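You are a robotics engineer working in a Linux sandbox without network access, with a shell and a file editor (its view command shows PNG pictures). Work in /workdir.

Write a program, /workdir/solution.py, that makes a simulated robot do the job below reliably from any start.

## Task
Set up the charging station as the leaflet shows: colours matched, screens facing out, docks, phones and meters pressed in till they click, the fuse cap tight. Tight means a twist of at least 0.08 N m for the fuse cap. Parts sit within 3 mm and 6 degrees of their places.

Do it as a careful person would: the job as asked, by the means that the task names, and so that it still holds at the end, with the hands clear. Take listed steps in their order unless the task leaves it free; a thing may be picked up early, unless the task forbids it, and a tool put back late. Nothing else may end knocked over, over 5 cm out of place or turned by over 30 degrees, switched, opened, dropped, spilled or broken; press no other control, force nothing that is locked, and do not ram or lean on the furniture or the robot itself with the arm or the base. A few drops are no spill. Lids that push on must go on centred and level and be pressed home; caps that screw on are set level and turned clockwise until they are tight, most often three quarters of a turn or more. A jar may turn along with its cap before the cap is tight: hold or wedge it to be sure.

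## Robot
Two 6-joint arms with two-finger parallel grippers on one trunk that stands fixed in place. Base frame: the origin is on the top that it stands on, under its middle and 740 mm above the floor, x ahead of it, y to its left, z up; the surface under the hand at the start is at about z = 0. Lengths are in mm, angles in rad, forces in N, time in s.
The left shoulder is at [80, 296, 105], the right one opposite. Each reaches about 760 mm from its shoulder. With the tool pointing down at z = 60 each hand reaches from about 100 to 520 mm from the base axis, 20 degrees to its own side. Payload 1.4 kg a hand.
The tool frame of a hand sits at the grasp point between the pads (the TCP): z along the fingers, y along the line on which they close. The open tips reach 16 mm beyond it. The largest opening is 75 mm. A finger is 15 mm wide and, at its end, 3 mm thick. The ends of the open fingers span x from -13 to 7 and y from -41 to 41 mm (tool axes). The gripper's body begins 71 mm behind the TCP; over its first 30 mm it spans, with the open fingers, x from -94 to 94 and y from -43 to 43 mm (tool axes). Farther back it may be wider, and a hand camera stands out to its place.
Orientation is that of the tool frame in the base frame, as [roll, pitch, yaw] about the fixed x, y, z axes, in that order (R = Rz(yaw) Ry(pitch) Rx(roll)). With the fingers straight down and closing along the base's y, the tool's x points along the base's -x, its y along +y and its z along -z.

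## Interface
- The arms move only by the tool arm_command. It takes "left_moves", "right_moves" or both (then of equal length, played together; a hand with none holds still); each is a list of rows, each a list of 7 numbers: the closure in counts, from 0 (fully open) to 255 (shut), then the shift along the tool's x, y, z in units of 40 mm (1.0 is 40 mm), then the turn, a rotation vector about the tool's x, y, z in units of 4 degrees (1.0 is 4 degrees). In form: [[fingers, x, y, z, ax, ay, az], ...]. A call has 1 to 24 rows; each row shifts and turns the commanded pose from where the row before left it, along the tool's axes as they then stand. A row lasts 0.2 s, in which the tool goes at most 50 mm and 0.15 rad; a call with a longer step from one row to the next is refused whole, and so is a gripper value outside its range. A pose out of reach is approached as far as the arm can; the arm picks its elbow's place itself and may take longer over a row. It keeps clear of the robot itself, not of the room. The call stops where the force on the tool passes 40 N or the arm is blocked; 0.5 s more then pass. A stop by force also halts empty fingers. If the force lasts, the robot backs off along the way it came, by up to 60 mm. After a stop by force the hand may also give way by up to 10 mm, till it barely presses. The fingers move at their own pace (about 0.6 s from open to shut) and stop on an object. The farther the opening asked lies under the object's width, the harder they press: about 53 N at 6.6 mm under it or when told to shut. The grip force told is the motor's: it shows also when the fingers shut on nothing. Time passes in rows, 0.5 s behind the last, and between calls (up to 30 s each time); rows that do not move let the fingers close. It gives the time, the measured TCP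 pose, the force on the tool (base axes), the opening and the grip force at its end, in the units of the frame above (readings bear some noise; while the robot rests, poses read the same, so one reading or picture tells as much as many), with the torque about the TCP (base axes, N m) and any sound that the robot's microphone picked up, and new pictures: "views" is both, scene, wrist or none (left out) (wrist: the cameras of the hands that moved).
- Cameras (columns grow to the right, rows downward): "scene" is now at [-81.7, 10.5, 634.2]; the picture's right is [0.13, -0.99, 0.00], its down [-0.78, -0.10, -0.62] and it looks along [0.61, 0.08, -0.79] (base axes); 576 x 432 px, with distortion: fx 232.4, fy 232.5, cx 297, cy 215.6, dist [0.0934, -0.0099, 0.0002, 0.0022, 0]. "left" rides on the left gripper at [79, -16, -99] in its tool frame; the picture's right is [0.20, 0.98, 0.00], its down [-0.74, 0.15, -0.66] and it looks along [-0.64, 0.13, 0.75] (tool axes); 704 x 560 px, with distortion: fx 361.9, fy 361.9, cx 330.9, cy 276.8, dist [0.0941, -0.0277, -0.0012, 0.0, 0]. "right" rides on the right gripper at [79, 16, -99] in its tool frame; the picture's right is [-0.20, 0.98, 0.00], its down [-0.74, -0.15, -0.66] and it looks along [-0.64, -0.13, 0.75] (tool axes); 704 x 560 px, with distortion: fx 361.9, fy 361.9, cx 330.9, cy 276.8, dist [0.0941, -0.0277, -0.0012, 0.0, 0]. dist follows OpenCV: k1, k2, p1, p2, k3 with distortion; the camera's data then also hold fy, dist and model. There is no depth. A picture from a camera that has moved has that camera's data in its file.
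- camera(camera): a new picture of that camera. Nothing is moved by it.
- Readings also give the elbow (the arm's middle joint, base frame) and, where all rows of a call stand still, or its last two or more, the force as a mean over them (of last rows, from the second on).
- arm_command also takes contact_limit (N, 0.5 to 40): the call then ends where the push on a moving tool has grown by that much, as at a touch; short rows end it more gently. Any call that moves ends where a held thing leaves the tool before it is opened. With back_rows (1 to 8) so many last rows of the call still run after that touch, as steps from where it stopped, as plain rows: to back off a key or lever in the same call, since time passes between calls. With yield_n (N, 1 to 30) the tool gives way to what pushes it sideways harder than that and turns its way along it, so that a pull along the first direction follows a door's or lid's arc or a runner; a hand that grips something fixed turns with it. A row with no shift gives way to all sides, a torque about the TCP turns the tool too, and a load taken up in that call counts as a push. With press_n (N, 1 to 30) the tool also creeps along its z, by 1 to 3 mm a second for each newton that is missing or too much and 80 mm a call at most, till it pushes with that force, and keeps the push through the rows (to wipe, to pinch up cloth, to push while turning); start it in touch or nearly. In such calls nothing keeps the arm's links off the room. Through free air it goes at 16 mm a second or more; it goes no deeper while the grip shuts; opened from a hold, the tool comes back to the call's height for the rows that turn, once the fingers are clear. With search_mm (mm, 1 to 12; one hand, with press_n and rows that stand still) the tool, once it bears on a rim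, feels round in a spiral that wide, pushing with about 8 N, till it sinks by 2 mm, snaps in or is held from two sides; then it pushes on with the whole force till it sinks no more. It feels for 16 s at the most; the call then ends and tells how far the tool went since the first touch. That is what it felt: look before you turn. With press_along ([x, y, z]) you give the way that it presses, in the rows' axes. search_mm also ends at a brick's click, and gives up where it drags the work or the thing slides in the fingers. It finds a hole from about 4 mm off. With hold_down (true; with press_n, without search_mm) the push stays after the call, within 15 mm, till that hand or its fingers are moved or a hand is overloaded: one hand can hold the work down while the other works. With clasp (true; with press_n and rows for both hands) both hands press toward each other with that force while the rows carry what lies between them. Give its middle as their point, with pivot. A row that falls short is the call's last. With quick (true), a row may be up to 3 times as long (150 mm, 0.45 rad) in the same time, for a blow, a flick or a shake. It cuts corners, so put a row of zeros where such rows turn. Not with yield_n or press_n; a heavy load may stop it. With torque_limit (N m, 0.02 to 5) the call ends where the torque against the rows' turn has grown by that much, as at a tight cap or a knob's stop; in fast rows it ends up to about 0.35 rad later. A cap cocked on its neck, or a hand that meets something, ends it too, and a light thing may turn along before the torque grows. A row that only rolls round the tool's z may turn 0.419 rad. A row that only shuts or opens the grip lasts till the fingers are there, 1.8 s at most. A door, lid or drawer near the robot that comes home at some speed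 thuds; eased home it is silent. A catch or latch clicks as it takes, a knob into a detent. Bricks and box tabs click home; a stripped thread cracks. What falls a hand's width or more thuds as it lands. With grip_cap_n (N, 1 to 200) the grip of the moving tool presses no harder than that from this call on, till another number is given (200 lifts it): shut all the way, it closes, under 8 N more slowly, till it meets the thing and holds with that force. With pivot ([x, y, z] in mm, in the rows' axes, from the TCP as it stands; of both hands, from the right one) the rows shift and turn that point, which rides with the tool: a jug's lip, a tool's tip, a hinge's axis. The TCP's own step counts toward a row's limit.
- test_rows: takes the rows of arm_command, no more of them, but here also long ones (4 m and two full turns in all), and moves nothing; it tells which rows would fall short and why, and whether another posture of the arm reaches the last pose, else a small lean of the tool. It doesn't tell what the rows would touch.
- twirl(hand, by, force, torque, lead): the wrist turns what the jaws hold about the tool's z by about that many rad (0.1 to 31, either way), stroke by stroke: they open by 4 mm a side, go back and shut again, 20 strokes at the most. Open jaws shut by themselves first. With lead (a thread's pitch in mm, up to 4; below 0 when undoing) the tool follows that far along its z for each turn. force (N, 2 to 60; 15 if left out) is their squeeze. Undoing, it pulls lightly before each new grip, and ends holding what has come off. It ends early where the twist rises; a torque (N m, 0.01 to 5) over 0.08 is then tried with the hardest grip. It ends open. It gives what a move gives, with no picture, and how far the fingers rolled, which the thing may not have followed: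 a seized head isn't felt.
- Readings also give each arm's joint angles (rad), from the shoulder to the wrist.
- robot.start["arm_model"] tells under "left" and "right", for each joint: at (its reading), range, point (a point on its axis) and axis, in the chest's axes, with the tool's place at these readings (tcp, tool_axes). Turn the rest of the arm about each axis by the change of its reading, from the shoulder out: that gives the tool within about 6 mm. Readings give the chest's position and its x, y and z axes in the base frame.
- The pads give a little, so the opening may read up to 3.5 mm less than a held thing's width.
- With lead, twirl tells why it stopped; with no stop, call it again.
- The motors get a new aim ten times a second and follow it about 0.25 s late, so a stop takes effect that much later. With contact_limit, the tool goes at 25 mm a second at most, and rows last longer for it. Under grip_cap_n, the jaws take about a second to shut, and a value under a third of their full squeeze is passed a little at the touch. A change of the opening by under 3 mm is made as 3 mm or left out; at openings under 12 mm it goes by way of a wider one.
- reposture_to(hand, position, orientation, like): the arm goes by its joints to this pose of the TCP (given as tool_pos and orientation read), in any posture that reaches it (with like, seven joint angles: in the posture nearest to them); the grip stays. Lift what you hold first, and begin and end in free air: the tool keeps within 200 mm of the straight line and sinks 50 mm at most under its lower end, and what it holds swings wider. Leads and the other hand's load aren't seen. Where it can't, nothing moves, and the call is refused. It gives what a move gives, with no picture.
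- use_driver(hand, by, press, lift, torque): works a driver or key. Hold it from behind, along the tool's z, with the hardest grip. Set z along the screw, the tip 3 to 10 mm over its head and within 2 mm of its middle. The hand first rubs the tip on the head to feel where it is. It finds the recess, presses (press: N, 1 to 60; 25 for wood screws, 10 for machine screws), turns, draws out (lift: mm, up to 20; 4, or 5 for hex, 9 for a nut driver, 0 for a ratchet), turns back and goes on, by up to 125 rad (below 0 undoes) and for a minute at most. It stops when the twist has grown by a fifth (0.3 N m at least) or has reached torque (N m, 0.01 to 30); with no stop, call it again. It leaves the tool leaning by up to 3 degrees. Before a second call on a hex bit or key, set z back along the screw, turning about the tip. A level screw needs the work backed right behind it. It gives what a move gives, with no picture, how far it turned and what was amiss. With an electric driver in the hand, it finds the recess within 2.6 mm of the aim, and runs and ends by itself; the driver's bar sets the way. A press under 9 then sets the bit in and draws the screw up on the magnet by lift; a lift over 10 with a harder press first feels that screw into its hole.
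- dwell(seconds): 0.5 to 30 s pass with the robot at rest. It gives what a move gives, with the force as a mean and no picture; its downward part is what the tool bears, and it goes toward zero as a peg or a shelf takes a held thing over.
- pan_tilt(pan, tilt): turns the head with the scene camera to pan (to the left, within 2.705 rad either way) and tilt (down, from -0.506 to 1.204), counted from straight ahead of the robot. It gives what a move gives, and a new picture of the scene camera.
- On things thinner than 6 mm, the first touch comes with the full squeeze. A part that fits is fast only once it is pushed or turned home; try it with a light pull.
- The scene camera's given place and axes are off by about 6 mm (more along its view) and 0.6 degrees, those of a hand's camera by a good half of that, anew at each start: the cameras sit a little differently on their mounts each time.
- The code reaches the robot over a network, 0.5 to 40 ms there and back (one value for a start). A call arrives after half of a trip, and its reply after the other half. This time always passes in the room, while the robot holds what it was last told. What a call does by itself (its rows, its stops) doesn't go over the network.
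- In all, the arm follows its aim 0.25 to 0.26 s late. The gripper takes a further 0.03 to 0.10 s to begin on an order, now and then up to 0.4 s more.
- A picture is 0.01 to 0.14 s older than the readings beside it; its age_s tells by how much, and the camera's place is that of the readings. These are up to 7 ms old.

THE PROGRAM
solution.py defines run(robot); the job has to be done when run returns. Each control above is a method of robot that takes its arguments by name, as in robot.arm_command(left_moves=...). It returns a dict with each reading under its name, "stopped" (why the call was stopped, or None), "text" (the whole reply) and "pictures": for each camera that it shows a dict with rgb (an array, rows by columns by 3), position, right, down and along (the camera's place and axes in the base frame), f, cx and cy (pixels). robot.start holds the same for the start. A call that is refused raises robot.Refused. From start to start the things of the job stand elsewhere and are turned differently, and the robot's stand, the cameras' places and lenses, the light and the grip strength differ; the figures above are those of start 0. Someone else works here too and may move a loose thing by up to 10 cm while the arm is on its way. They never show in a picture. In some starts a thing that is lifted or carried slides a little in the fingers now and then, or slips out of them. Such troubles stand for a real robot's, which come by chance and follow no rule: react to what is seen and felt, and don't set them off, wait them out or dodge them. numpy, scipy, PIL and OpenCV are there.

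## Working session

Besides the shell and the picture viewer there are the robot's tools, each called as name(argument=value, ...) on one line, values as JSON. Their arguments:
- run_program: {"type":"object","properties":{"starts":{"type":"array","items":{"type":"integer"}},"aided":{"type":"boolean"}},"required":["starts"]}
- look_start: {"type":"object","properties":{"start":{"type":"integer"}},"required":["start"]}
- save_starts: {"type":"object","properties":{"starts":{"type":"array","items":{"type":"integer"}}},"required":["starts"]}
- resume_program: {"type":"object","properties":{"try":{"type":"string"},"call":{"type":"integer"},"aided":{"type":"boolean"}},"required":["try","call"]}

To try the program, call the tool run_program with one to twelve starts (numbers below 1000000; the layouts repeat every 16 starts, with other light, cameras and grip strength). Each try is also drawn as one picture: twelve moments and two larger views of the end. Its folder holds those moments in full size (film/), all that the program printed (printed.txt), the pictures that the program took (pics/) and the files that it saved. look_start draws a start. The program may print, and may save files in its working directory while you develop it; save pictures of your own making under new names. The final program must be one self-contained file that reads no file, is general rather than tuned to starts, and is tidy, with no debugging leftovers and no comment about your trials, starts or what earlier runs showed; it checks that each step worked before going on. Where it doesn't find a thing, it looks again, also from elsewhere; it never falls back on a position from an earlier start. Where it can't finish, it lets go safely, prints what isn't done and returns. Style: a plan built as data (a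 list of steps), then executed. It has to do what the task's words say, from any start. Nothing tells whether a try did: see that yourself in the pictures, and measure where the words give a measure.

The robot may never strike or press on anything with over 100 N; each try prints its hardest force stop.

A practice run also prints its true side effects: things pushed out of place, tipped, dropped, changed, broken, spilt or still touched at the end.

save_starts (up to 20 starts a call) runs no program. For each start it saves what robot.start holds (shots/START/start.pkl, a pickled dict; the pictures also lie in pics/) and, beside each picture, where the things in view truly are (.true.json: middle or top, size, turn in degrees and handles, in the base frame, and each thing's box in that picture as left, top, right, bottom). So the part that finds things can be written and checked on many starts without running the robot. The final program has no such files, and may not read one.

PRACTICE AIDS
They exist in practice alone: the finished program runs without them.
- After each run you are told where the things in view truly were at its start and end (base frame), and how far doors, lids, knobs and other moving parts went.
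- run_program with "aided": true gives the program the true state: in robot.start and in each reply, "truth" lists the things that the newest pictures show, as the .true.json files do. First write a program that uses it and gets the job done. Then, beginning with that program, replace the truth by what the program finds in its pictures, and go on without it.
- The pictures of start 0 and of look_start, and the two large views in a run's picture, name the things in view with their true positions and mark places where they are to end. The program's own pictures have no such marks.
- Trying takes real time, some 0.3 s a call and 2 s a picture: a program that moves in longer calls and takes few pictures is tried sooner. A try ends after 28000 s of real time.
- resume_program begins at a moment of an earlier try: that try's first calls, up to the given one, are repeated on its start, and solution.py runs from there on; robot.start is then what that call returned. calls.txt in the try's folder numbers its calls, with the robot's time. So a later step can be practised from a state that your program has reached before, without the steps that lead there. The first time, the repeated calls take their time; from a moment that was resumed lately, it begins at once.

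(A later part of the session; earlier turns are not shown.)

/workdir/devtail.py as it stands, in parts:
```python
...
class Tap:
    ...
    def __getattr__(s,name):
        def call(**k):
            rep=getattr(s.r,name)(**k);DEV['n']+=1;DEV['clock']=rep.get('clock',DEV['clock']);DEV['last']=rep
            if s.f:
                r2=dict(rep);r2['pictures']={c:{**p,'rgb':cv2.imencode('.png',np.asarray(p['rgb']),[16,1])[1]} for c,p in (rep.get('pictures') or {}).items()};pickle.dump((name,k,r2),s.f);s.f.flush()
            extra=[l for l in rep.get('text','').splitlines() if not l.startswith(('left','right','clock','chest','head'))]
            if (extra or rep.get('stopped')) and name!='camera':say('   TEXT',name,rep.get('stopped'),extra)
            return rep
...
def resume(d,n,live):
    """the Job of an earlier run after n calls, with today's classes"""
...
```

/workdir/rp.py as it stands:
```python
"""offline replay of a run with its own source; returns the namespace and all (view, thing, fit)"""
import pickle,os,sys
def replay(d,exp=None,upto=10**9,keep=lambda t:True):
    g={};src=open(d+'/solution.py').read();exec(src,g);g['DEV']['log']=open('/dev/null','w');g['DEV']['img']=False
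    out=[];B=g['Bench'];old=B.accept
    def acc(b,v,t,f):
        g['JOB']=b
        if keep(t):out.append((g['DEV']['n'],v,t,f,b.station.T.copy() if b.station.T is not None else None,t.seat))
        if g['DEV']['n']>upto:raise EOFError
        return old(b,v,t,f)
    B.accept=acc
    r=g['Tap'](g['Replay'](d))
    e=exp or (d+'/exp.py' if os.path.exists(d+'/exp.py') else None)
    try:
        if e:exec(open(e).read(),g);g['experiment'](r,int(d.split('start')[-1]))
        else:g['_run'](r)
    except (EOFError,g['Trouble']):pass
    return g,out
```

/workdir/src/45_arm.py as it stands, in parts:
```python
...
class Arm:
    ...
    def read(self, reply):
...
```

```bash
cd /workdir
cat > sm.py <<'E'
import sys,re
for d in sys.argv[1:]:
    L=open('runs/'+d+'/log.txt').read().splitlines();out=[];cur=None
    for l in L:
        m=re.match(r'\s*([\d.]+) #(\d+) +(\S+)(.*)',l)
        if not m:continue
        t,n,k,r=float(m[1]),int(m[2]),m[3],m[4]
        if k=='STEP':
            w=r.replace('the ','').replace(" bay's",'').replace('back ','').split();cur=['%s#%d'%(''.join(x[:2] for x in w),n)];out.append(cur)
        elif cur is None:continue
        elif k=='ROUTE':cur.append('|'+'+'.join(a[0]+b for a,b in re.findall(r"'(left|right)', 't(\d+)",r)))
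        elif k=='lower':cur.append('L')
        elif k=='press' and '-2.]' in r[:16]:cur.append('w')
        elif k=='press':
            f=re.findall(r'-?[\d.]+',r)[2]
            if SN:=locals().get('snap'):cur.append('S%.0f'%-float(f));snap=False
        elif k=='TEXT':
            if 'snap' in r:snap=True
            elif 'torque grew' not in r:cur.append('<'+re.sub(r'^\s*\S+ ','',r)[:48]+'>')
        elif k=='move' and locals().get('snap'):cur.append('S0');snap=False
        elif k=='TROUBLE' and cur[-1][0]!='!':cur.append('!'+' '.join(r.split()[-3:]))
        elif k=='STROKE':cur.append('s')
        elif k=='held' and 'False' in r:cur.append('h')
    print(d,' '.join(c[0]+':'+''.join(c[1:]) for c in out if len(c)>1))
E
python sm.py 019_start{0,1,5,6,9,10}
```

```text
019_start0 fu#13:|r20LwLwh fuca#39:|r16LhwhLhh tifuca#68:sssssssss rere#143:|r60!where it was yere#287:!was not found grre#475:!was not found blre#663:!was not found redo#851:|r24+l32L|r44Lw<stopped in row 3 (right hand): the arm was block>S18<None ['stops so far: 2']>h<None ['stops so far: 2']><None ['stops so far: 2']> yedo#895:<None ['stops so far: 2']><None ['stops so far: 2']><None ['stops so far: 2']><None ['stops so far: 2']><None ['stops so far: 2']>|l32<None ['stops so far: 2']><None ['stops so far: 2']><None ['stops so far: 2']><None ['stops so far: 2']><None ['stops so far: 2']><None ['stops so far: 2']><None ['stops so far: 2']><None ['stops so far: 2']><None ['stops so far: 2']><None ['stops so far: 2']><None ['stops so far: 2']><None ['stops so far: 2']><None ['stops so far: 2']><None ['stops so far: 2']>L<None ['stops so far: 2']>w<None ['stops so far: 2']><None ['stops so far: 2']><None ['stops so far: 2']><None ['stops so far: 2']><None ['stops so far: 2']>S22<None ['stops so far: 2']><None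 ['stops so far: 2']><None ['stops so far: 2']> grdo#924:<None ['stops so far: 2']><None ['stops so far: 2']>|l32<None ['stops so far: 2']><None ['stops so far: 2']><None ['stops so far: 2']><None ['stops so far: 2']><None ['stops so far: 2']><None ['stops so far: 2']><None ['stops so far: 2']><None ['stops so far: 2']><None ['stops so far: 2']><None ['stops so far: 2']><None ['stops so far: 2']><None ['stops so far: 2']><None ['stops so far: 2']><None ['stops so far: 2']>L<None ['stops so far: 2']><None ['stops so far: 2']><None ['stops so far: 2']><None ['stops so far: 2']><None ['stops so far: 2']>S22<None ['stops so far: 2']><None ['stops so far: 2']><None ['stops so far: 2']> bldo#949:<None ['stops so far: 2']><None ['stops so far: 2']>|l32<None ['stops so far: 2']><None ['stops so far: 2']><None ['stops so far: 2']><None ['stops so far: 2']><None ['stops so far: 2']><None ['stops so far: 2']><None ['stops so far: 2']><None ['stops so far: 2']><None ['stops so far: 2']><None ['stops so far: 2']><None ['stops so far: 2']><None ['stops so far: 2']><None ['stops so far: 2']><None ['stops so far: 2']><None ['stops so far: 2']><None ['stops so far: 2']><None ['stops so far: 2']><None ['stops so far: 2']><None ['stops so far: 2']>L<None ['stops so far: 2']>w<None ['stops so far: 2']><None ['stops so far: 2']><None ['stops so far: 2']><None ['stops so far: 2']>S18<None ['stops so far: 2']><None ['stops so far: 2']><None ['stops so far: 2']> grph#979:|l36<None ['stops so far: 2']><None ['stops so far: 2']>!where it was<None ['stops so far: 2']><None ['stops so far: 2']><None ['stops so far: 2']><None ['stops so far: 2']><None ['stops so far: 2']><None ['stops so far: 2']><None ['stops so far: 2']><None ['stops so far: 2']><None ['stops so far: 2']><None ['stops so far: 2']><None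 ['stops so far: 2']><None ['stops so far: 2']><None ['stops so far: 2']><None ['stops so far: 2']><None ['stops so far: 2']><None ['stops so far: 2']><None ['stops so far: 2']><None ['stops so far: 2']><None ['stops so far: 2']><None ['stops so far: 2']><None ['stops so far: 2']><None ['stops so far: 2']><None ['stops so far: 2']><None ['stops so far: 2']><None ['stops so far: 2']><None ['stops so far: 2']><None ['stops so far: 2']><None ['stops so far: 2']><None ['stops so far: 2']><None ['stops so far: 2']><None ['stops so far: 2']><None ['stops so far: 2']><None ['stops so far: 2']><None ['stops so far: 2']><None ['stops so far: 2']><None ['stops so far: 2']><None ['stops so far: 2']><None ['stops so far: 2']><None ['stops so far: 2']><None ['stops so far: 2']><None ['stops so far: 2']><None ['stops so far: 2']><None ['stops so far: 2']><None ['stops so far: 2']><None ['stops so far: 2']><None ['stops so far: 2']><None ['stops so far: 2']>!was not found<None ['stops so far: 2']><None ['stops so far: 2']><None ['stops so far: 2']><None ['stops so far: 2']><None ['stops so far: 2']><None ['stops so far: 2']><None ['stops so far: 2']><None ['stops so far: 2']><None ['stops so far: 2']><None ['stops so far: 2']><None ['stops so far: 2']><None ['stops so far: 2']><None ['stops so far: 2']><None ['stops so far: 2']><None ['stops so far: 2']><None ['stops so far: 2']><None ['stops so far: 2']><None ['stops so far: 2']><None ['stops so far: 2']><None ['stops so far: 2']><None ['stops so far: 2']><None ['stops so far: 2']><None ['stops so far: 2']><None ['stops so far: 2']><None ['stops so far: 2']><None ['stops so far: 2']><None ['stops so far: 2']><None ['stops so far: 2']><None ['stops so far: 2']><None ['stops so far: 2']><None ['stops so far: 2']><None ['stops so far: 2']><None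 ['stops so far: 2']><None ['stops so far: 2']><None ['stops so far: 2']><None ['stops so far: 2']><None ['stops so far: 2']><None ['stops so far: 2']><None ['stops so far: 2']><None ['stops so far: 2']><None ['stops so far: 2']><None ['stops so far: 2']><None ['stops so far: 2']><None ['stops so far: 2']><None ['stops so far: 2']><None ['stops so far: 2']><None ['stops so far: 2']>!was not found<None ['stops so far: 2']><None ['stops so far: 2']><None ['stops so far: 2']><None ['stops so far: 2']><None ['stops so far: 2']><None ['stops so far: 2']><None ['stops so far: 2']><None ['stops so far: 2']><None ['stops so far: 2']><None ['stops so far: 2']><None ['stops so far: 2']><None ['stops so far: 2']><None ['stops so far: 2']><None ['stops so far: 2']><None ['stops so far: 2']><None ['stops so far: 2']><None ['stops so far: 2']><None ['stops so far: 2']><None ['stops so far: 2']><None ['stops so far: 2']><None ['stops so far: 2']><None ['stops so far: 2']><None ['stops so far: 2']><None ['stops so far: 2']><None ['stops so far: 2']><None ['stops so far: 2']><None ['stops so far: 2']><None ['stops so far: 2']><None ['stops so far: 2']><None ['stops so far: 2']><None ['stops so far: 2']><None ['stops so far: 2']><None ['stops so far: 2']><None ['stops so far: 2']><None ['stops so far: 2']><None ['stops so far: 2']><None ['stops so far: 2']><None ['stops so far: 2']><None ['stops so far: 2']><None ['stops so far: 2']><None ['stops so far: 2']><None ['stops so far: 2']><None ['stops so far: 2']><None ['stops so far: 2']><None ['stops so far: 2']><None ['stops so far: 2']><None ['stops so far: 2']>!was not found reph#1122:|l28<None ['stops so far: 2']><None ['stops so far: 2']>!where it was<None ['stops so far: 2']><None ['stops so far: 2']><None ['stops so far: 2']><None ['stops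 so far: 2']><None ['stops so far: 2']><None ['stops so far: 2']><None ['stops so far: 2']><None ['stops so far: 2']><None ['stops so far: 2']><None ['stops so far: 2']><None ['stops so far: 2']><None ['stops so far: 2']><None ['stops so far: 2']><None ['stops so far: 2']><None ['stops so far: 2']><None ['stops so far: 2']><None ['stops so far: 2']><None ['stops so far: 2']><None ['stops so far: 2']><None ['stops so far: 2']><None ['stops so far: 2']><None ['stops so far: 2']><None ['stops so far: 2']><None ['stops so far: 2']><None ['stops so far: 2']><None ['stops so far: 2']><None ['stops so far: 2']><None ['stops so far: 2']><None ['stops so far: 2']><None ['stops so far: 2']><None ['stops so far: 2']><None ['stops so far: 2']><None ['stops so far: 2']><None ['stops so far: 2']><None ['stops so far: 2']><None ['stops so far: 2']><None ['stops so far: 2']><None ['stops so far: 2']><None ['stops so far: 2']><None ['stops so far: 2']><None ['stops so far: 2']><None ['stops so far: 2']><None ['stops so far: 2']><None ['stops so far: 2']><None ['stops so far: 2']><None ['stops so far: 2']><None ['stops so far: 2']>!was not found<None ['stops so far: 2']><None ['stops so far: 2']><None ['stops so far: 2']><None ['stops so far: 2']><None ['stops so far: 2']><None ['stops so far: 2']><None ['stops so far: 2']><None ['stops so far: 2']><None ['stops so far: 2']><None ['stops so far: 2']><None ['stops so far: 2']><None ['stops so far: 2']><None ['stops so far: 2']><None ['stops so far: 2']><None ['stops so far: 2']><None ['stops so far: 2']><None ['stops so far: 2']><None ['stops so far: 2']><None ['stops so far: 2']><None ['stops so far: 2']><None ['stops so far: 2']><None ['stops so far: 2']><None ['stops so far: 2']><None ['stops so far: 2']><None ['stops so far: 2']><None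 ['stops so far: 2']><None ['stops so far: 2']><None ['stops so far: 2']><None ['stops so far: 2']><None ['stops so far: 2']><None ['stops so far: 2']><None ['stops so far: 2']><None ['stops so far: 2']><None ['stops so far: 2']><None ['stops so far: 2']><None ['stops so far: 2']><None ['stops so far: 2']><None ['stops so far: 2']><None ['stops so far: 2']><None ['stops so far: 2']><None ['stops so far: 2']><None ['stops so far: 2']><None ['stops so far: 2']><None ['stops so far: 2']><None ['stops so far: 2']><None ['stops so far: 2']><None ['stops so far: 2']>!was not found<None ['stops so far: 2']><None ['stops so far: 2']><None ['stops so far: 2']><None ['stops so far: 2']><None ['stops so far: 2']><None ['stops so far: 2']><None ['stops so far: 2']><None ['stops so far: 2']><None ['stops so far: 2']><None ['stops so far: 2']><None ['stops so far: 2']><None ['stops so far: 2']><None ['stops so far: 2']><None ['stops so far: 2']><None ['stops so far: 2']><None ['stops so far: 2']><None ['stops so far: 2']><None ['stops so far: 2']><None ['stops so far: 2']><None ['stops so far: 2']><None ['stops so far: 2']><None ['stops so far: 2']><None ['stops so far: 2']><None ['stops so far: 2']><None ['stops so far: 2']><None ['stops so far: 2']><None ['stops so far: 2']><None ['stops so far: 2']><None ['stops so far: 2']><None ['stops so far: 2']><None ['stops so far: 2']><None ['stops so far: 2']><None ['stops so far: 2']><None ['stops so far: 2']><None ['stops so far: 2']><None ['stops so far: 2']><None ['stops so far: 2']><None ['stops so far: 2']><None ['stops so far: 2']><None ['stops so far: 2']><None ['stops so far: 2']><None ['stops so far: 2']><None ['stops so far: 2']><None ['stops so far: 2']><None ['stops so far: 2']><None ['stops so far: 2']><None ['stops so far: 2']>!was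 not found blph#1265:|l48<None ['stops so far: 2']><None ['stops so far: 2']>!where it was<None ['stops so far: 2']><None ['stops so far: 2']><None ['stops so far: 2']><None ['stops so far: 2']><None ['stops so far: 2']><None ['stops so far: 2']><None ['stops so far: 2']><None ['stops so far: 2']><None ['stops so far: 2']><None ['stops so far: 2']><None ['stops so far: 2']><None ['stops so far: 2']><None ['stops so far: 2']><None ['stops so far: 2']><None ['stops so far: 2']><None ['stops so far: 2']><None ['stops so far: 2']><None ['stops so far: 2']><None ['stops so far: 2']><None ['stops so far: 2']><None ['stops so far: 2']><None ['stops so far: 2']><None ['stops so far: 2']><None ['stops so far: 2']><None ['stops so far: 2']><None ['stops so far: 2']><None ['stops so far: 2']><None ['stops so far: 2']><None ['stops so far: 2']><None ['stops so far: 2']><None ['stops so far: 2']><None ['stops so far: 2']><None ['stops so far: 2']><None ['stops so far: 2']><None ['stops so far: 2']><None ['stops so far: 2']><None ['stops so far: 2']><None ['stops so far: 2']><None ['stops so far: 2']><None ['stops so far: 2']><None ['stops so far: 2']><None ['stops so far: 2']><None ['stops so far: 2']><None ['stops so far: 2']><None ['stops so far: 2']><None ['stops so far: 2']><None ['stops so far: 2']>!was not found<None ['stops so far: 2']><None ['stops so far: 2']><None ['stops so far: 2']><None ['stops so far: 2']><None ['stops so far: 2']><None ['stops so far: 2']><None ['stops so far: 2']><None ['stops so far: 2']><None ['stops so far: 2']><None ['stops so far: 2']><None ['stops so far: 2']><None ['stops so far: 2']><None ['stops so far: 2']><None ['stops so far: 2']><None ['stops so far: 2']><None ['stops so far: 2']><None ['stops so far: 2']><None ['stops so far: 2']><None ['stops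 so far: 2']><None ['stops so far: 2']><None ['stops so far: 2']><None ['stops so far: 2']><None ['stops so far: 2']><None ['stops so far: 2']><None ['stops so far: 2']><None ['stops so far: 2']><None ['stops so far: 2']><None ['stops so far: 2']><None ['stops so far: 2']><None ['stops so far: 2']><None ['stops so far: 2']><None ['stops so far: 2']><None ['stops so far: 2']><None ['stops so far: 2']><None ['stops so far: 2']><None ['stops so far: 2']><None ['stops so far: 2']><None ['stops so far: 2']><None ['stops so far: 2']><None ['stops so far: 2']><None ['stops so far: 2']><None ['stops so far: 2']><None ['stops so far: 2']><None ['stops so far: 2']><None ['stops so far: 2']><None ['stops so far: 2']><None ['stops so far: 2']>!was not found<None ['stops so far: 2']><None ['stops so far: 2']><None ['stops so far: 2']><None ['stops so far: 2']><None ['stops so far: 2']><None ['stops so far: 2']><None ['stops so far: 2']><None ['stops so far: 2']><None ['stops so far: 2']><None ['stops so far: 2']><None ['stops so far: 2']><None ['stops so far: 2']><None ['stops so far: 2']><None ['stops so far: 2']><None ['stops so far: 2']><None ['stops so far: 2']><None ['stops so far: 2']><None ['stops so far: 2']><None ['stops so far: 2']><None ['stops so far: 2']><None ['stops so far: 2']><None ['stops so far: 2']><None ['stops so far: 2']><None ['stops so far: 2']><None ['stops so far: 2']><None ['stops so far: 2']><None ['stops so far: 2']><None ['stops so far: 2']><None ['stops so far: 2']><None ['stops so far: 2']><None ['stops so far: 2']><None ['stops so far: 2']><None ['stops so far: 2']><None ['stops so far: 2']><None ['stops so far: 2']><None ['stops so far: 2']><None ['stops so far: 2']><None ['stops so far: 2']><None ['stops so far: 2']><None ['stops so far: 2']><None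 ['stops so far: 2']><None ['stops so far: 2']><None ['stops so far: 2']><None ['stops so far: 2']><None ['stops so far: 2']><None ['stops so far: 2']><None ['stops so far: 2']>!was not found yeph#1408:|l28<None ['stops so far: 2']><None ['stops so far: 2']>!where it was<None ['stops so far: 2']><None ['stops so far: 2']><None ['stops so far: 2']><None ['stops so far: 2']><None ['stops so far: 2']><None ['stops so far: 2']><None ['stops so far: 2']><None ['stops so far: 2']><None ['stops so far: 2']><None ['stops so far: 2']><None ['stops so far: 2']><None ['stops so far: 2']><None ['stops so far: 2']><None ['stops so far: 2']><None ['stops so far: 2']><None ['stops so far: 2']><None ['stops so far: 2']><None ['stops so far: 2']><None ['stops so far: 2']><None ['stops so far: 2']><None ['stops so far: 2']><None ['stops so far: 2']><None ['stops so far: 2']><None ['stops so far: 2']><None ['stops so far: 2']><None ['stops so far: 2']><None ['stops so far: 2']><None ['stops so far: 2']><None ['stops so far: 2']><None ['stops so far: 2']><None ['stops so far: 2']><None ['stops so far: 2']><None ['stops so far: 2']><None ['stops so far: 2']><None ['stops so far: 2']><None ['stops so far: 2']><None ['stops so far: 2']><None ['stops so far: 2']><None ['stops so far: 2']><None ['stops so far: 2']><None ['stops so far: 2']><None ['stops so far: 2']><None ['stops so far: 2']><None ['stops so far: 2']><None ['stops so far: 2']><None ['stops so far: 2']><None ['stops so far: 2']>!was not found<None ['stops so far: 2']><None ['stops so far: 2']><None ['stops so far: 2']><None ['stops so far: 2']><None ['stops so far: 2']><None ['stops so far: 2']><None ['stops so far: 2']><None ['stops so far: 2']><None ['stops so far: 2']><None ['stops so far: 2']><None ['stops so far: 2']><None ['stops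 so far: 2']><None ['stops so far: 2']><None ['stops so far: 2']><None ['stops so far: 2']><None ['stops so far: 2']><None ['stops so far: 2']><None ['stops so far: 2']><None ['stops so far: 2']><None ['stops so far: 2']><None ['stops so far: 2']><None ['stops so far: 2']><None ['stops so far: 2']><None ['stops so far: 2']><None ['stops so far: 2']><None ['stops so far: 2']><None ['stops so far: 2']><None ['stops so far: 2']><None ['stops so far: 2']><None ['stops so far: 2']><None ['stops so far: 2']><None ['stops so far: 2']><None ['stops so far: 2']><None ['stops so far: 2']><None ['stops so far: 2']><None ['stops so far: 2']><None ['stops so far: 2']><None ['stops so far: 2']><None ['stops so far: 2']><None ['stops so far: 2']><None ['stops so far: 2']><None ['stops so far: 2']><None ['stops so far: 2']><None ['stops so far: 2']><None ['stops so far: 2']><None ['stops so far: 2']><None ['stops so far: 2']>!was not found<None ['stops so far: 2']><None ['stops so far: 2']><None ['stops so far: 2']><None ['stops so far: 2']><None ['stops so far: 2']><None ['stops so far: 2']><None ['stops so far: 2']><None ['stops so far: 2']><None ['stops so far: 2']><None ['stops so far: 2']><None ['stops so far: 2']><None ['stops so far: 2']><None ['stops so far: 2']><None ['stops so far: 2']><None ['stops so far: 2']><None ['stops so far: 2']><None ['stops so far: 2']><None ['stops so far: 2']><None ['stops so far: 2']><None ['stops so far: 2']><None ['stops so far: 2']><None ['stops so far: 2']><None ['stops so far: 2']><None ['stops so far: 2']><None ['stops so far: 2']><None ['stops so far: 2']><None ['stops so far: 2']><None ['stops so far: 2']><None ['stops so far: 2']><None ['stops so far: 2']><None ['stops so far: 2']><None ['stops so far: 2']><None ['stops so far: 2']><None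 ['stops so far: 2']><None ['stops so far: 2']><None ['stops so far: 2']><None ['stops so far: 2']><None ['stops so far: 2']><None ['stops so far: 2']><None ['stops so far: 2']><None ['stops so far: 2']><None ['stops so far: 2']><None ['stops so far: 2']><None ['stops so far: 2']><None ['stops so far: 2']><None ['stops so far: 2']><None ['stops so far: 2']>!was not found reme#1551:|l32<None ['stops so far: 2']><None ['stops so far: 2']><None ['stops so far: 2']><None ['stops so far: 2']><None ['stops so far: 2']><None ['stops so far: 2']><None ['stops so far: 2']><None ['stops so far: 2']><None ['stops so far: 2']><None ['stops so far: 2']><None ['stops so far: 2']><None ['stops so far: 2']><None ['stops so far: 2']><None ['stops so far: 2']><None ['stops so far: 2']><None ['stops so far: 2']>L<None ['stops so far: 2']><None ['stops so far: 2']>S10<None ['stops so far: 2']><None ['stops so far: 2']><None ['stops so far: 2']> yeme#1573:|l32<None ['stops so far: 2']><None ['stops so far: 2']><None ['stops so far: 2']><None ['stops so far: 2']><None ['stops so far: 2']><None ['stops so far: 2']><None ['stops so far: 2']><None ['stops so far: 2']><None ['stops so far: 2']><None ['stops so far: 2']><None ['stops so far: 2']><None ['stops so far: 2']><None ['stops so far: 2']><None ['stops so far: 2']><None ['stops so far: 2']>L<None ['stops so far: 2']>w<None ['stops so far: 2']><None ['stops so far: 2']>S10<None ['stops so far: 2']><None ['stops so far: 2']><None ['stops so far: 2']> grme#1595:|l32<None ['stops so far: 2']><None ['stops so far: 2']><None ['stops so far: 2']><None ['stops so far: 2']><None ['stops so far: 2']><None ['stops so far: 2']><None ['stops so far: 2']><None ['stops so far: 2']><None ['stops so far: 2']><None ['stops so far: 2']><None ['stops so far: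 2']><None ['stops so far: 2']><None ['stops so far: 2']><None ['stops so far: 2']><None ['stops so far: 2']>L<None ['stops so far: 2']><None ['stops so far: 2']>S10<None ['stops so far: 2']><None ['stops so far: 2']><None ['stops so far: 2']> blme#1616:|l36<None ['stops so far: 2']><None ['stops so far: 2']><None ['stops so far: 2']><None ['stops so far: 2']><None ['stops so far: 2']><None ['stops so far: 2']><None ['stops so far: 2']><None ['stops so far: 2']><None ['stops so far: 2']><None ['stops so far: 2']><None ['stops so far: 2']><None ['stops so far: 2']><None ['stops so far: 2']><None ['stops so far: 2']>L<None ['stops so far: 2']>w<None ['stops so far: 2']><None ['stops so far: 2']>S10<None ['stops so far: 2']><None ['stops so far: 2']><None ['stops so far: 2']> clleha#1637:<None ['stops so far: 2']><None ['stops so far: 2']> clriha#1639:<None ['stops so far: 2']><None ['stops so far: 2']>
< truncated lines 3-7 >
...<None ['stops so far: 2']><None ['stops so far: 2']><None ['stops so far: 2']><None ['stops so far: 2']><None ['stops so far: 2']><None ['stops so far: 2']><None ['stops so far: 2']><None ['stops so far: 2']><None ['stops so far: 2']><None ['stops so far: 2']><None ['stops so far: 2']><None ['stops so far: 2']><None ['stops so far: 2']><None ['stops so far: 2']><None ['stops so far: 2']><None ['stops so far: 2']><None ['stops so far: 2']><None ['stops so far: 2']><None ['stops so far: 2']><None ['stops so far: 2']><None ['stops so far: 2']><None ['stops so far: 2']><None ['stops so far: 2']><None ['stops so far: 2']><None ['stops so far: 2']><None ['stops so far: 2']><None ['stops so far: 2']><None ['stops so far: 2']><None ['stops so far: 2']><None ['stops so far: 2']><None ['stops so far: 2']><None ['stops so far: 2']><None ['stops so far: 2']><None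 ['stops so far: 2']><None ['stops so far: 2']><None ['stops so far: 2']><None ['stops so far: 2']><None ['stops so far: 2']><None ['stops so far: 2']><None ['stops so far: 2']>!was not found<None ['stops so far: 2']><None ['stops so far: 2']><None ['stops so far: 2']><None ['stops so far: 2']><None ['stops so far: 2']><None ['stops so far: 2']><None ['stops so far: 2']><None ['stops so far: 2']><None ['stops so far: 2']><None ['stops so far: 2']><None ['stops so far: 2']><None ['stops so far: 2']><None ['stops so far: 2']><None ['stops so far: 2']><None ['stops so far: 2']><None ['stops so far: 2']><None ['stops so far: 2']><None ['stops so far: 2']><None ['stops so far: 2']><None ['stops so far: 2']><None ['stops so far: 2']><None ['stops so far: 2']><None ['stops so far: 2']><None ['stops so far: 2']><None ['stops so far: 2']><None ['stops so far: 2']><None ['stops so far: 2']><None ['stops so far: 2']><None ['stops so far: 2']><None ['stops so far: 2']><None ['stops so far: 2']><None ['stops so far: 2']><None ['stops so far: 2']><None ['stops so far: 2']><None ['stops so far: 2']><None ['stops so far: 2']><None ['stops so far: 2']><None ['stops so far: 2']><None ['stops so far: 2']><None ['stops so far: 2']><None ['stops so far: 2']><None ['stops so far: 2']><None ['stops so far: 2']><None ['stops so far: 2']><None ['stops so far: 2']><None ['stops so far: 2']><None ['stops so far: 2']>!was not found<None ['stops so far: 2']><None ['stops so far: 2']><None ['stops so far: 2']><None ['stops so far: 2']><None ['stops so far: 2']><None ['stops so far: 2']><None ['stops so far: 2']><None ['stops so far: 2']><None ['stops so far: 2']><None ['stops so far: 2']><None ['stops so far: 2']><None ['stops so far: 2']><None ['stops so far: 2']><None ['stops so far: 2']><None ['stops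 so far: 2']><None ['stops so far: 2']><None ['stops so far: 2']><None ['stops so far: 2']><None ['stops so far: 2']><None ['stops so far: 2']><None ['stops so far: 2']><None ['stops so far: 2']><None ['stops so far: 2']><None ['stops so far: 2']><None ['stops so far: 2']><None ['stops so far: 2']><None ['stops so far: 2']><None ['stops so far: 2']><None ['stops so far: 2']><None ['stops so far: 2']><None ['stops so far: 2']><None ['stops so far: 2']><None ['stops so far: 2']><None ['stops so far: 2']><None ['stops so far: 2']><None ['stops so far: 2']><None ['stops so far: 2']><None ['stops so far: 2']><None ['stops so far: 2']><None ['stops so far: 2']><None ['stops so far: 2']><None ['stops so far: 2']><None ['stops so far: 2']><None ['stops so far: 2']><None ['stops so far: 2']><None ['stops so far: 2']><None ['stops so far: 2']>!was not found blph#1097:!the blue phone yeph#1097:|l28<None ['stops so far: 2']><None ['stops so far: 2']>!where it was<None ['stops so far: 2']><None ['stops so far: 2']><None ['stops so far: 2']><None ['stops so far: 2']><None ['stops so far: 2']><None ['stops so far: 2']><None ['stops so far: 2']><None ['stops so far: 2']><None ['stops so far: 2']><None ['stops so far: 2']><None ['stops so far: 2']><None ['stops so far: 2']><None ['stops so far: 2']><None ['stops so far: 2']><None ['stops so far: 2']><None ['stops so far: 2']><None ['stops so far: 2']><None ['stops so far: 2']><None ['stops so far: 2']><None ['stops so far: 2']><None ['stops so far: 2']><None ['stops so far: 2']><None ['stops so far: 2']><None ['stops so far: 2']><None ['stops so far: 2']><None ['stops so far: 2']><None ['stops so far: 2']><None ['stops so far: 2']><None ['stops so far: 2']><None ['stops so far: 2']><None ['stops so far: 2']><None ['stops so far: 2']><None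 ['stops so far: 2']><None ['stops so far: 2']><None ['stops so far: 2']><None ['stops so far: 2']><None ['stops so far: 2']><None ['stops so far: 2']><None ['stops so far: 2']><None ['stops so far: 2']><None ['stops so far: 2']><None ['stops so far: 2']><None ['stops so far: 2']><None ['stops so far: 2']><None ['stops so far: 2']><None ['stops so far: 2']><None ['stops so far: 2']>!was not found<None ['stops so far: 2']><None ['stops so far: 2']><None ['stops so far: 2']><None ['stops so far: 2']><None ['stops so far: 2']><None ['stops so far: 2']><None ['stops so far: 2']><None ['stops so far: 2']><None ['stops so far: 2']><None ['stops so far: 2']><None ['stops so far: 2']><None ['stops so far: 2']><None ['stops so far: 2']><None ['stops so far: 2']><None ['stops so far: 2']><None ['stops so far: 2']><None ['stops so far: 2']><None ['stops so far: 2']><None ['stops so far: 2']><None ['stops so far: 2']><None ['stops so far: 2']><None ['stops so far: 2']><None ['stops so far: 2']><None ['stops so far: 2']><None ['stops so far: 2']><None ['stops so far: 2']><None ['stops so far: 2']><None ['stops so far: 2']><None ['stops so far: 2']><None ['stops so far: 2']><None ['stops so far: 2']><None ['stops so far: 2']><None ['stops so far: 2']><None ['stops so far: 2']><None ['stops so far: 2']><None ['stops so far: 2']><None ['stops so far: 2']><None ['stops so far: 2']><None ['stops so far: 2']><None ['stops so far: 2']><None ['stops so far: 2']><None ['stops so far: 2']><None ['stops so far: 2']><None ['stops so far: 2']><None ['stops so far: 2']><None ['stops so far: 2']><None ['stops so far: 2']>!was not found<None ['stops so far: 2']><None ['stops so far: 2']><None ['stops so far: 2']><None ['stops so far: 2']><None ['stops so far: 2']><None ['stops so far: 2']><None ['stops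 so far: 2']><None ['stops so far: 2']><None ['stops so far: 2']><None ['stops so far: 2']><None ['stops so far: 2']><None ['stops so far: 2']><None ['stops so far: 2']><None ['stops so far: 2']><None ['stops so far: 2']><None ['stops so far: 2']><None ['stops so far: 2']><None ['stops so far: 2']><None ['stops so far: 2']><None ['stops so far: 2']><None ['stops so far: 2']><None ['stops so far: 2']><None ['stops so far: 2']><None ['stops so far: 2']><None ['stops so far: 2']><None ['stops so far: 2']><None ['stops so far: 2']><None ['stops so far: 2']><None ['stops so far: 2']><None ['stops so far: 2']><None ['stops so far: 2']><None ['stops so far: 2']><None ['stops so far: 2']><None ['stops so far: 2']><None ['stops so far: 2']><None ['stops so far: 2']><None ['stops so far: 2']><None ['stops so far: 2']><None ['stops so far: 2']><None ['stops so far: 2']><None ['stops so far: 2']><None ['stops so far: 2']><None ['stops so far: 2']><None ['stops so far: 2']><None ['stops so far: 2']><None ['stops so far: 2']><None ['stops so far: 2']>!was not found reme#1240:|r40<None ['stops so far: 2']><None ['stops so far: 2']><None ['stops so far: 2']><None ['stops so far: 2']><None ['stops so far: 2']><None ['stops so far: 2']><None ['stops so far: 2']><None ['stops so far: 2']><None ['stops so far: 2']>h<None ['stops so far: 2']><None ['stops so far: 2']><None ['stops so far: 2']><None ['stops so far: 2']><None ['stops so far: 2']><None ['stops so far: 2']>L<None ['stops so far: 2']>w<None ['stops so far: 2']><None ['stops so far: 2']><None ['stops so far: 2']>S14<None ['stops so far: 2']><None ['stops so far: 2']><None ['stops so far: 2']> yeme#1263:|r32<None ['stops so far: 2']><None ['stops so far: 2']><None ['stops so far: 2']><None ['stops so far: 2']><None ['stops so far: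 2']><None ['stops so far: 2']><None ['stops so far: 2']><None ['stops so far: 2']><None ['stops so far: 2']><None ['stops so far: 2']><None ['stops so far: 2']><None ['stops so far: 2']><None ['stops so far: 2']><None ['stops so far: 2']><None ['stops so far: 2']><None ['stops so far: 2']>L<None ['stops so far: 2']><None ['stops so far: 2']><None ['stops so far: 2']><None ['stops so far: 2']><None ['stops so far: 2']>S22<None ['stops so far: 2']><None ['stops so far: 2']><None ['stops so far: 2']> grme#1288:|r32<None ['stops so far: 2']><None ['stops so far: 2']><None ['stops so far: 2']><None ['stops so far: 2']><None ['stops so far: 2']><None ['stops so far: 2']><None ['stops so far: 2']><None ['stops so far: 2']><None ['stops so far: 2']><None ['stops so far: 2']><None ['stops so far: 2']><None ['stops so far: 2']><None ['stops so far: 2']><None ['stops so far: 2']><None ['stops so far: 2']><None ['stops so far: 2']><None ['stops so far: 2']><None ['stops so far: 2']>L<None ['stops so far: 2']>w<None ['stops so far: 2']><None ['stops so far: 2']><None ['stops so far: 2']><None ['stops so far: 2']><None ['stops so far: 2']><None ['stops so far: 2']>S26<None ['stops so far: 2']><None ['stops so far: 2']><None ['stops so far: 2']> blme#1317:|r32<None ['stops so far: 2']><None ['stops so far: 2']><None ['stops so far: 2']><None ['stops so far: 2']><None ['stops so far: 2']><None ['stops so far: 2']><None ['stops so far: 2']><None ['stops so far: 2']><None ['stops so far: 2']><None ['stops so far: 2']><None ['stops so far: 2']><None ['stops so far: 2']><None ['stops so far: 2']>L<None ['stops so far: 2']>w<None ['stops so far: 2']><None ['stops so far: 2']><None ['stops so far: 2']>S14<None ['stops so far: 2']><None ['stops so far: 2']><None ['stops so far: 2']> clleha#1338:<None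 ['stops so far: 2']><None ['stops so far: 2']> clriha#1340:<None ['stops so far: 2']><None ['stops so far: 2']>
```

```bash
cd /workdir && sed -i "s/not l.startswith(('left','right','clock','chest','head'))/not l.startswith(('left','right','clock','chest','head','stops so far'))/" devtail.py && for d in runs/019_*; do sed -i -e "/TEXT [a-z_]* None \['stops so far: [0-9]*'\]/d" $d/log.txt; done
python sm.py 019_start{1,5,6,9,10} | sed 's/!was not found/!nf/g; s/!where it was/!ww/g' | cut -c1-1000
```

```text
019_start1 fu#13:|r20Lh fuca#29:|r16!ww|r16Lhh tifuca#55:sssssssss rere#130:|r48Lw yere#157:|r36Lw grre#178:|r28L blre#197:|r28L redo#216:|l32LS14 yedo#242:|l32LwS18 grdo#272:|l32+r32L|l32hLS14 bldo#313:|l24+r28L|l24+r4+r24<stopped in row 4 (left hand): the force on the t>L<None ['stops so far: 1, the hardest at 40 N']><None ['stops so far: 1, the hardest at 40 N']>!the blue dock grph#342:|l36<None ['stops so far: 1, the hardest at 40 N']><None ['stops so far: 1, the hardest at 40 N']><None ['stops so far: 1, the hardest at 40 N']><None ['stops so far: 1, the hardest at 40 N']><None ['stops so far: 1, the hardest at 40 N']><None ['stops so far: 1, the hardest at 40 N']><None ['stops so far: 1, the hardest at 40 N']><None ['stops so far: 1, the hardest at 40 N']><None ['stops so far: 1, the hardest at 40 N']><None ['stops so far: 1, the hardest at 40 N']><None ['stops so far: 1, the hardest at 40 N']><None ['stops so far: 1, the hardest at 40 N']><None ['stops so far: 1, the hardest at 
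019_start5 fu#13:|r20Lw fuca#32:|r16hLhwhh tifuca#56:sssssssss rere#130:|r44+l28LwLwLwLwLwLwLwLwLwLwLwLwLwLwLwLwL|r32+l32hLw|r60Lw yere#339:|r44Lw grre#366:|r32L blre#387:|r28Lw redo#409:|r20+l32L!the red dock yedo#427:|r36hLS10 grdo#455:|l28LhwLhwhS26h bldo#494:|l36hLS18<None ['heard: pop']> grph#519:|l36!ww reph#662:|l24LS10 blph#684:|l48!ww yeph#827:|l28!ww reme#970:|l32LwLwS22 yeme#1004:|l24hhLhS10h grme#1029:|l36!ww blme#1169:!nf
019_start6 fu#13:|r20Lwh fuca#31:|r16Lhh tifuca#54:sssssssss rere#130:|r52+l28LwL!the back rest yere#162:|r52LwLwhhLwLw grre#202:|r36Lw blre#225:|r28!ww redo#364:|l28LhS22h yedo#389:|l28+l28L|l28LhS22h grdo#427:|l28+l28L|l28LhwhS26h bldo#472:|l32+r32L|l20<stopped in row 4 (left hand): the held thing lef>!of the hand grph#501:|l32L<stopped in row 1 (left hand): the arm was blocke> reph#534:|l28LS10
019_start9 fu#13:|r20Lh fuca#31:|r16Lhwhh tifuca#56:sssssssss rere#127:|r44!ww yere#280:!nf grre#468:!nf blre#656:!nf redo#844:|l20LwS14h yedo#868:|l32Lw<stopped in row 3 (left hand): the arm was blocke><stopped in row 7 (left hand): the arm was blocke>S0 grdo#898:|l40LS26 bldo#929:|l44hLwS14 grph#961:|l40LS10 reph#983:|l28L<stopped in row 3 (left hand): the arm was blocke><stopped in row 7 (left hand): the force on the t><None ['stops so far: 5, the hardest at 43 N']><None ['stops so far: 5, the hardest at 43 N']><None ['stops so far: 5, the hardest at 43 N']> blph#1016:|l56<None ['stops so far: 5, the hardest at 43 N']><None ['stops so far: 5, the hardest at 43 N']><None ['stops so far: 5, the hardest at 43 N']><None ['stops so far: 5, the hardest at 43 N']><None ['stops so far: 5, the hardest at 43 N']><None ['stops so far: 5, the hardest at 43 N']><None ['stops so far: 5, the hardest at 43 N']><None ['stops so far: 5, the hardest at 43 N']><None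 ['stops so far: 5, the hardest at 43
019_start10 fu#13:|r20hL fuca#31:|r16LwhLhwhh tifuca#67:sssssssss rere#138:|r48Lw yere#165:|r36!ww grre#308:!nf blre#496:!nf redo#684:|l32LS18 yedo#708:|l32LwS10h grdo#732:|r20hLwS14 bldo#759:|l32+r32hL|l40LwLwh<stopped in row 3 (left hand): the arm was blocke>S22h grph#810:|l40!ww reph#954:|l28!ww blph#1097:!the blue phone yeph#1097:|l28!ww reme#1240:|r40hLwS14 yeme#1263:|r32LS22 grme#1288:|r32LwS26 blme#1317:|r32LwS14
```

```bash
cd /workdir && for d in runs/019_*; do sed -i -e "/TEXT [a-z_]* None \['stops so far: [^']*'\]/d" $d/log.txt; done; cat > lg.sh <<'E'
#!/bin/bash
# lg.sh run from to : log lines of calls from..to
awk -v a=$2 -v b=$3 '{n=substr($2,2)+0} n>=a&&n<=b' runs/$1/log.txt | grep -v -e ' sight' | sed -e 's/ dq .*lag \[[^]]*\]//; s/ sd \[.*//; s/  */ /g; s/^ *[0-9.]* //' | cut -c1-${4:-130}
E
chmod +x lg.sh; ./lg.sh 019_start0 143 152; echo; ./lg.sh 019_start0 979 983; echo;  ./lg.sh 019_start6 501 524
```

```text
#143 move r 1 err [-3.37 -1.52 -5.16] 
#143 fit station ok 276 0.83 [-0.24 0.49 0.4 0.09 -0.11 0.09]
#143 STEP the red bay's back rest
#143 ROUTE back rest [ 362.42 -293.84 8.04] -3 [('right', 't60 z68 w50', array([463.74, 158.76]))]
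#144 move r 0.3 err [-1.98 -1.24 -3.04] 
#146 move r 1.0 err [-0.92 -0.42 2.21] 
#146 fit station NO 15 0.73 [ 3.23 -0.54 3.97 -0.01 -0.65 -0.11]
#146 fit rest rack NO 64 0.36 [-11. 2.41 15.25 -0.34 -0.91 -2.93]
#146 fit rest rack NO 68 0.07 [-8.83 23.14 -7.37 0.25 0.93 1.19]
#146 fit rest rack NO 49 0.41 [-55.89 0.3 -16.13 0.76 0.69 3.08]
#146 fit rest rack NO 69 0.13 [-1.1 22.16 3.14 0.26 0.36 -1.39]
#146 fit rest rack NO 64 0.36 [-11. 2.41 15.25 -0.34 -0.91 -2.93]
#146 TROUBLE the back rest is not where it was
#148 move r 1.0 err [ 0.5 -1.13 -1.27] 
#148 fit station NO 13 0.85 [-0.53 -0.67 -0.64 -0.14 0.01 0.12]
#148 fit rest rack NO 53 0.66 [-0.06 -1.4 0.05 0.08 0.01 -0.12]
#148 fit rest rack NO 107 0.05 [-18.24 30. -0.55 0.12 -0.04 -0.79]
#148 fit rest rack NO 101 0.11 [ 3.42 -1.52 0.07 -0.11 0.07 0.13]
#148 fit rest rack NO 84 0.29 [ 0.78 13.15 -0.25 0.15 -0.14 18.99]
#148 fit rest rack NO 115 0.28 [-4.38 15.34 -0.61 -0.29 0.12 14.15]
#148 fit rest rack NO 107 0.05 [-18.24 30. -0.55 0.12 -0.04 -0.79]
#150 move r 1.0 err [-0.93 0.08 -0.62] 
#150 fit station NO 32 0.91 [ 0.07 -0.39 -0.81 0.18 0.39 -0.36]
#150 fit rest rack NO 43 0.51 [-0.17 0.01 -0.03 -0.07 0. 0.04]
#150 fit rest rack NO 23 0.43 [ 3.31 -36.36 1.25 0.09 -0.04 2.61]
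#150 fit rest rack NO 89 0.21 [ 1.86 35.04 -0.93 0.08 0.04 -2.01]
#150 fit rest rack NO 68 0.28 [-38.77 46.75 -5.48 -0.05 0.43 6.54]
#150 fit rest rack NO 23 0.43 [ 3.31 -36.36 1.25 0.09 -0.04 2.61]
#152 move r 1.0 err [-2.67 1.01 2.5 ] 

#979 move l 0.25 err [-0.29 -0.44 0.6 ] 
#979 fit station ok 426 0.99 [ 1.4 -1.27 1.12 -0.01 0.01 0.06]
#979 fit blue dock ok 94 0.84 [ 1. 0.01 -0.41 0.11 0.26 0.64]
#979 STEP the green phone
#979 ROUTE green phone [391.61 368.91 8.08] -27 [('left', 't36 z88 w58', array([459.98, -9.85]))]
#981 move l 1.0 err [-0.54 -0.62 1.23] 
#981 fit station ok 131 0.86 [-1.21 -0.07 -2.23 0.16 0.1 -0.2 ]
#981 fit phone rack NO 13 1.00 [-0.39 -1.37 0.71 -0.02 -0.07 -0.27]
#981 fit phone rack NO 88 0.28 [14.46 4.35 1.44 -0.17 0. 2.12]
#981 fit phone rack NO 104 0.53 [-0.22 -0.01 -0.06 0.01 -0.01 -0. ]
#981 fit phone rack NO 125 0.22 [ 0.18 10.67 -0.04 -0.23 0.04 -1.47]
#981 fit phone rack NO 117 0.18 [ 7.34 11.08 0.19 -0.03 0.73 23.48]
#981 fit phone rack NO 88 0.28 [14.46 4.35 1.44 -0.17 0. 2.12]
#981 TROUBLE the green phone is not where it was
#983 move l 1.0 err [-0.36 1.75 -2.26] 
#983 fit phone rack NO 70 0.37 [-11.1 7.61 0.41 -0.25 0.13 14.26]
#983 fit phone rack NO 105 0.10 [29.41 14.71 0.62 -0.1 0.03 -1. ]
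#983 fit phone rack NO 49 0.18 [53.53 29.88 2.51 0.03 -0.07 -2.01]
#983 fit phone rack NO 73 0.37 [-7.94 50.34 1.88 0.33 0.55 7.41]
#983 fit phone rack NO 80 0.30 [-8.29 13.39 -0.17 0.03 -0.01 10.78]
#983 fit phone rack NO 105 0.10 [29.41 14.71 0.62 -0.1 0.03 -1. ]

#501 fingers 51.1 51.3 0.0
#501 STEP the green phone
#501 ROUTE green phone [283.66 324.24 8.78] 18 [('left', 't32 z102 w58', array([448.61, 55.02]))]
#503 move l 1.0 err [-0.86 -0.92 2.29] 
#503 fit station ok 175 0.87 [ 1.36 3.14 -1.97 0.34 0.33 0.19]
#503 fit phone rack ok 44 1.00 [-0.24 0.1 0.6 0.22 0.19 -0.76]
#503 fit red phone ok 104 1.00 [ 1.01 -0.24 -0.5 -0.71 -0.61 0.19]
#503 fit yellow phone ok 57 1.00 [ 0.13 0.14 0.36 -0.15 -0.65 0.34]
#503 fit blue phone ok 75 1.00 [ 1.14 -0.25 -0.41 -0.49 0.04 -0.01]
#503 fit green phone ok 316 1.00 [-0.87 -0.74 -0.19 0.03 -0. -0.02]
#504 move l 0.3 err [-0.41 0.65 3.06] 
#504 fit station ok 179 0.93 [ 0.79 1.69 -0.35 0.09 0.26 0.05]
#504 fit green phone ok 404 0.99 [-0.33 -0.24 -0.48 -0.18 0.6 -0.56]
#505 move l 0.2 err [-0.16 -0.64 -3.24] 
#506 move l 0.2 err [ 0.14 -0.23 2.97] 
#507 fingers 0 57.5 57.2
#508 move l 0.15 err [-7.75 -0.48 -7.1 ] 
#508 held True 488 0.87 [-0.32 0.91 0.42 0.39 0.05 0.15]
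#508 fit station ok 186 0.93 [ 0.96 1.54 -0.11 0.15 0.22 0.07]
#509 move l 0.3 err [-7. -0.63 -7.34] 
#511 move l 0.7 err [-5.22 3.04 -6.37] 
#511 held True 488 0.83 [ 0.26 0.23 -0.45 0.11 0.34 -0.65]
#511 fit station ok 90 0.99 [-0.36 -0.75 -0.51 -0.07 0.04 0.06]
#511 fit green dock NO 11 0.91 [-0.09 -0.22 0.22 0.45 -0.16 0.35]
#511 miss [-16.35 5.6 20.92 1.34 1.5 -0.4 ] depth 6.4 F [-2.4 1.9 -3.5]
#513 move l 0.2 err [-5.41 2.14 -7.52] 
#514 move l 0.1 err [ -7.17 4.22 -10.32] 
#514 held True 458 0.85 [ 0.13 -0.02 -0.04 -0.02 -0.03 0.16]
#514 fit station ok 99 1.00 [-1. -0.63 0.46 -0.05 0.02 0.03]
#514 fit green dock NO 13 1.00 [ 0.2 -0.04 -0.21 -0.36 0.17 0.29]
#514 miss [-6.14 4.65 2.36 1.35 1.84 0.03] depth 6.4 F [ 2.7 -3. 0.4]
#515 move l 0.1 err [ -5.9 3.98 -10.31] 
#515 held True 475 0.83 [ 0.17 -0.05 -0.02 -0.04 -0.09 0.24]
#515 fit station ok 97 1.00 [-0.19 -0.63 0.23 -0.08 -0.03 0.02]
#515 fit green dock NO 13 1.00 [ 0.48 0.17 -0.67 -0.07 0.39 0.66]
#515 miss [-5.91 4.31 2.8 1.22 1.68 0.25] depth 6.4 F [-0.6 0. -3.3]
#522 lower [-6.45 4.08 -6.83] F [-1.5 2.4 -0.7]
#522 held True 430 0.85 [-0.16 0.01 0.04 0.01 0.07 -0.14]
#522 fit station ok 115 1.00 [-0.44 -0.08 -0.45 0.01 0.07 0.06]
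#522 fit green dock NO 16 0.94 [ 0.06 -0.03 -0.4 -0.56 -0.04 0.69]
#522 miss [-6.38 3.85 0.19 1.32 1.95 0.04] depth 6.4 F [-1.5 2.4 -0.7]
#523 move l 0.1 err [-6.27 3.89 -0.01] 
#524 press [-0. -0. -6.] [-7.67 3.75 -2.86] F [ 1.3 -0.7 11.2] 
```

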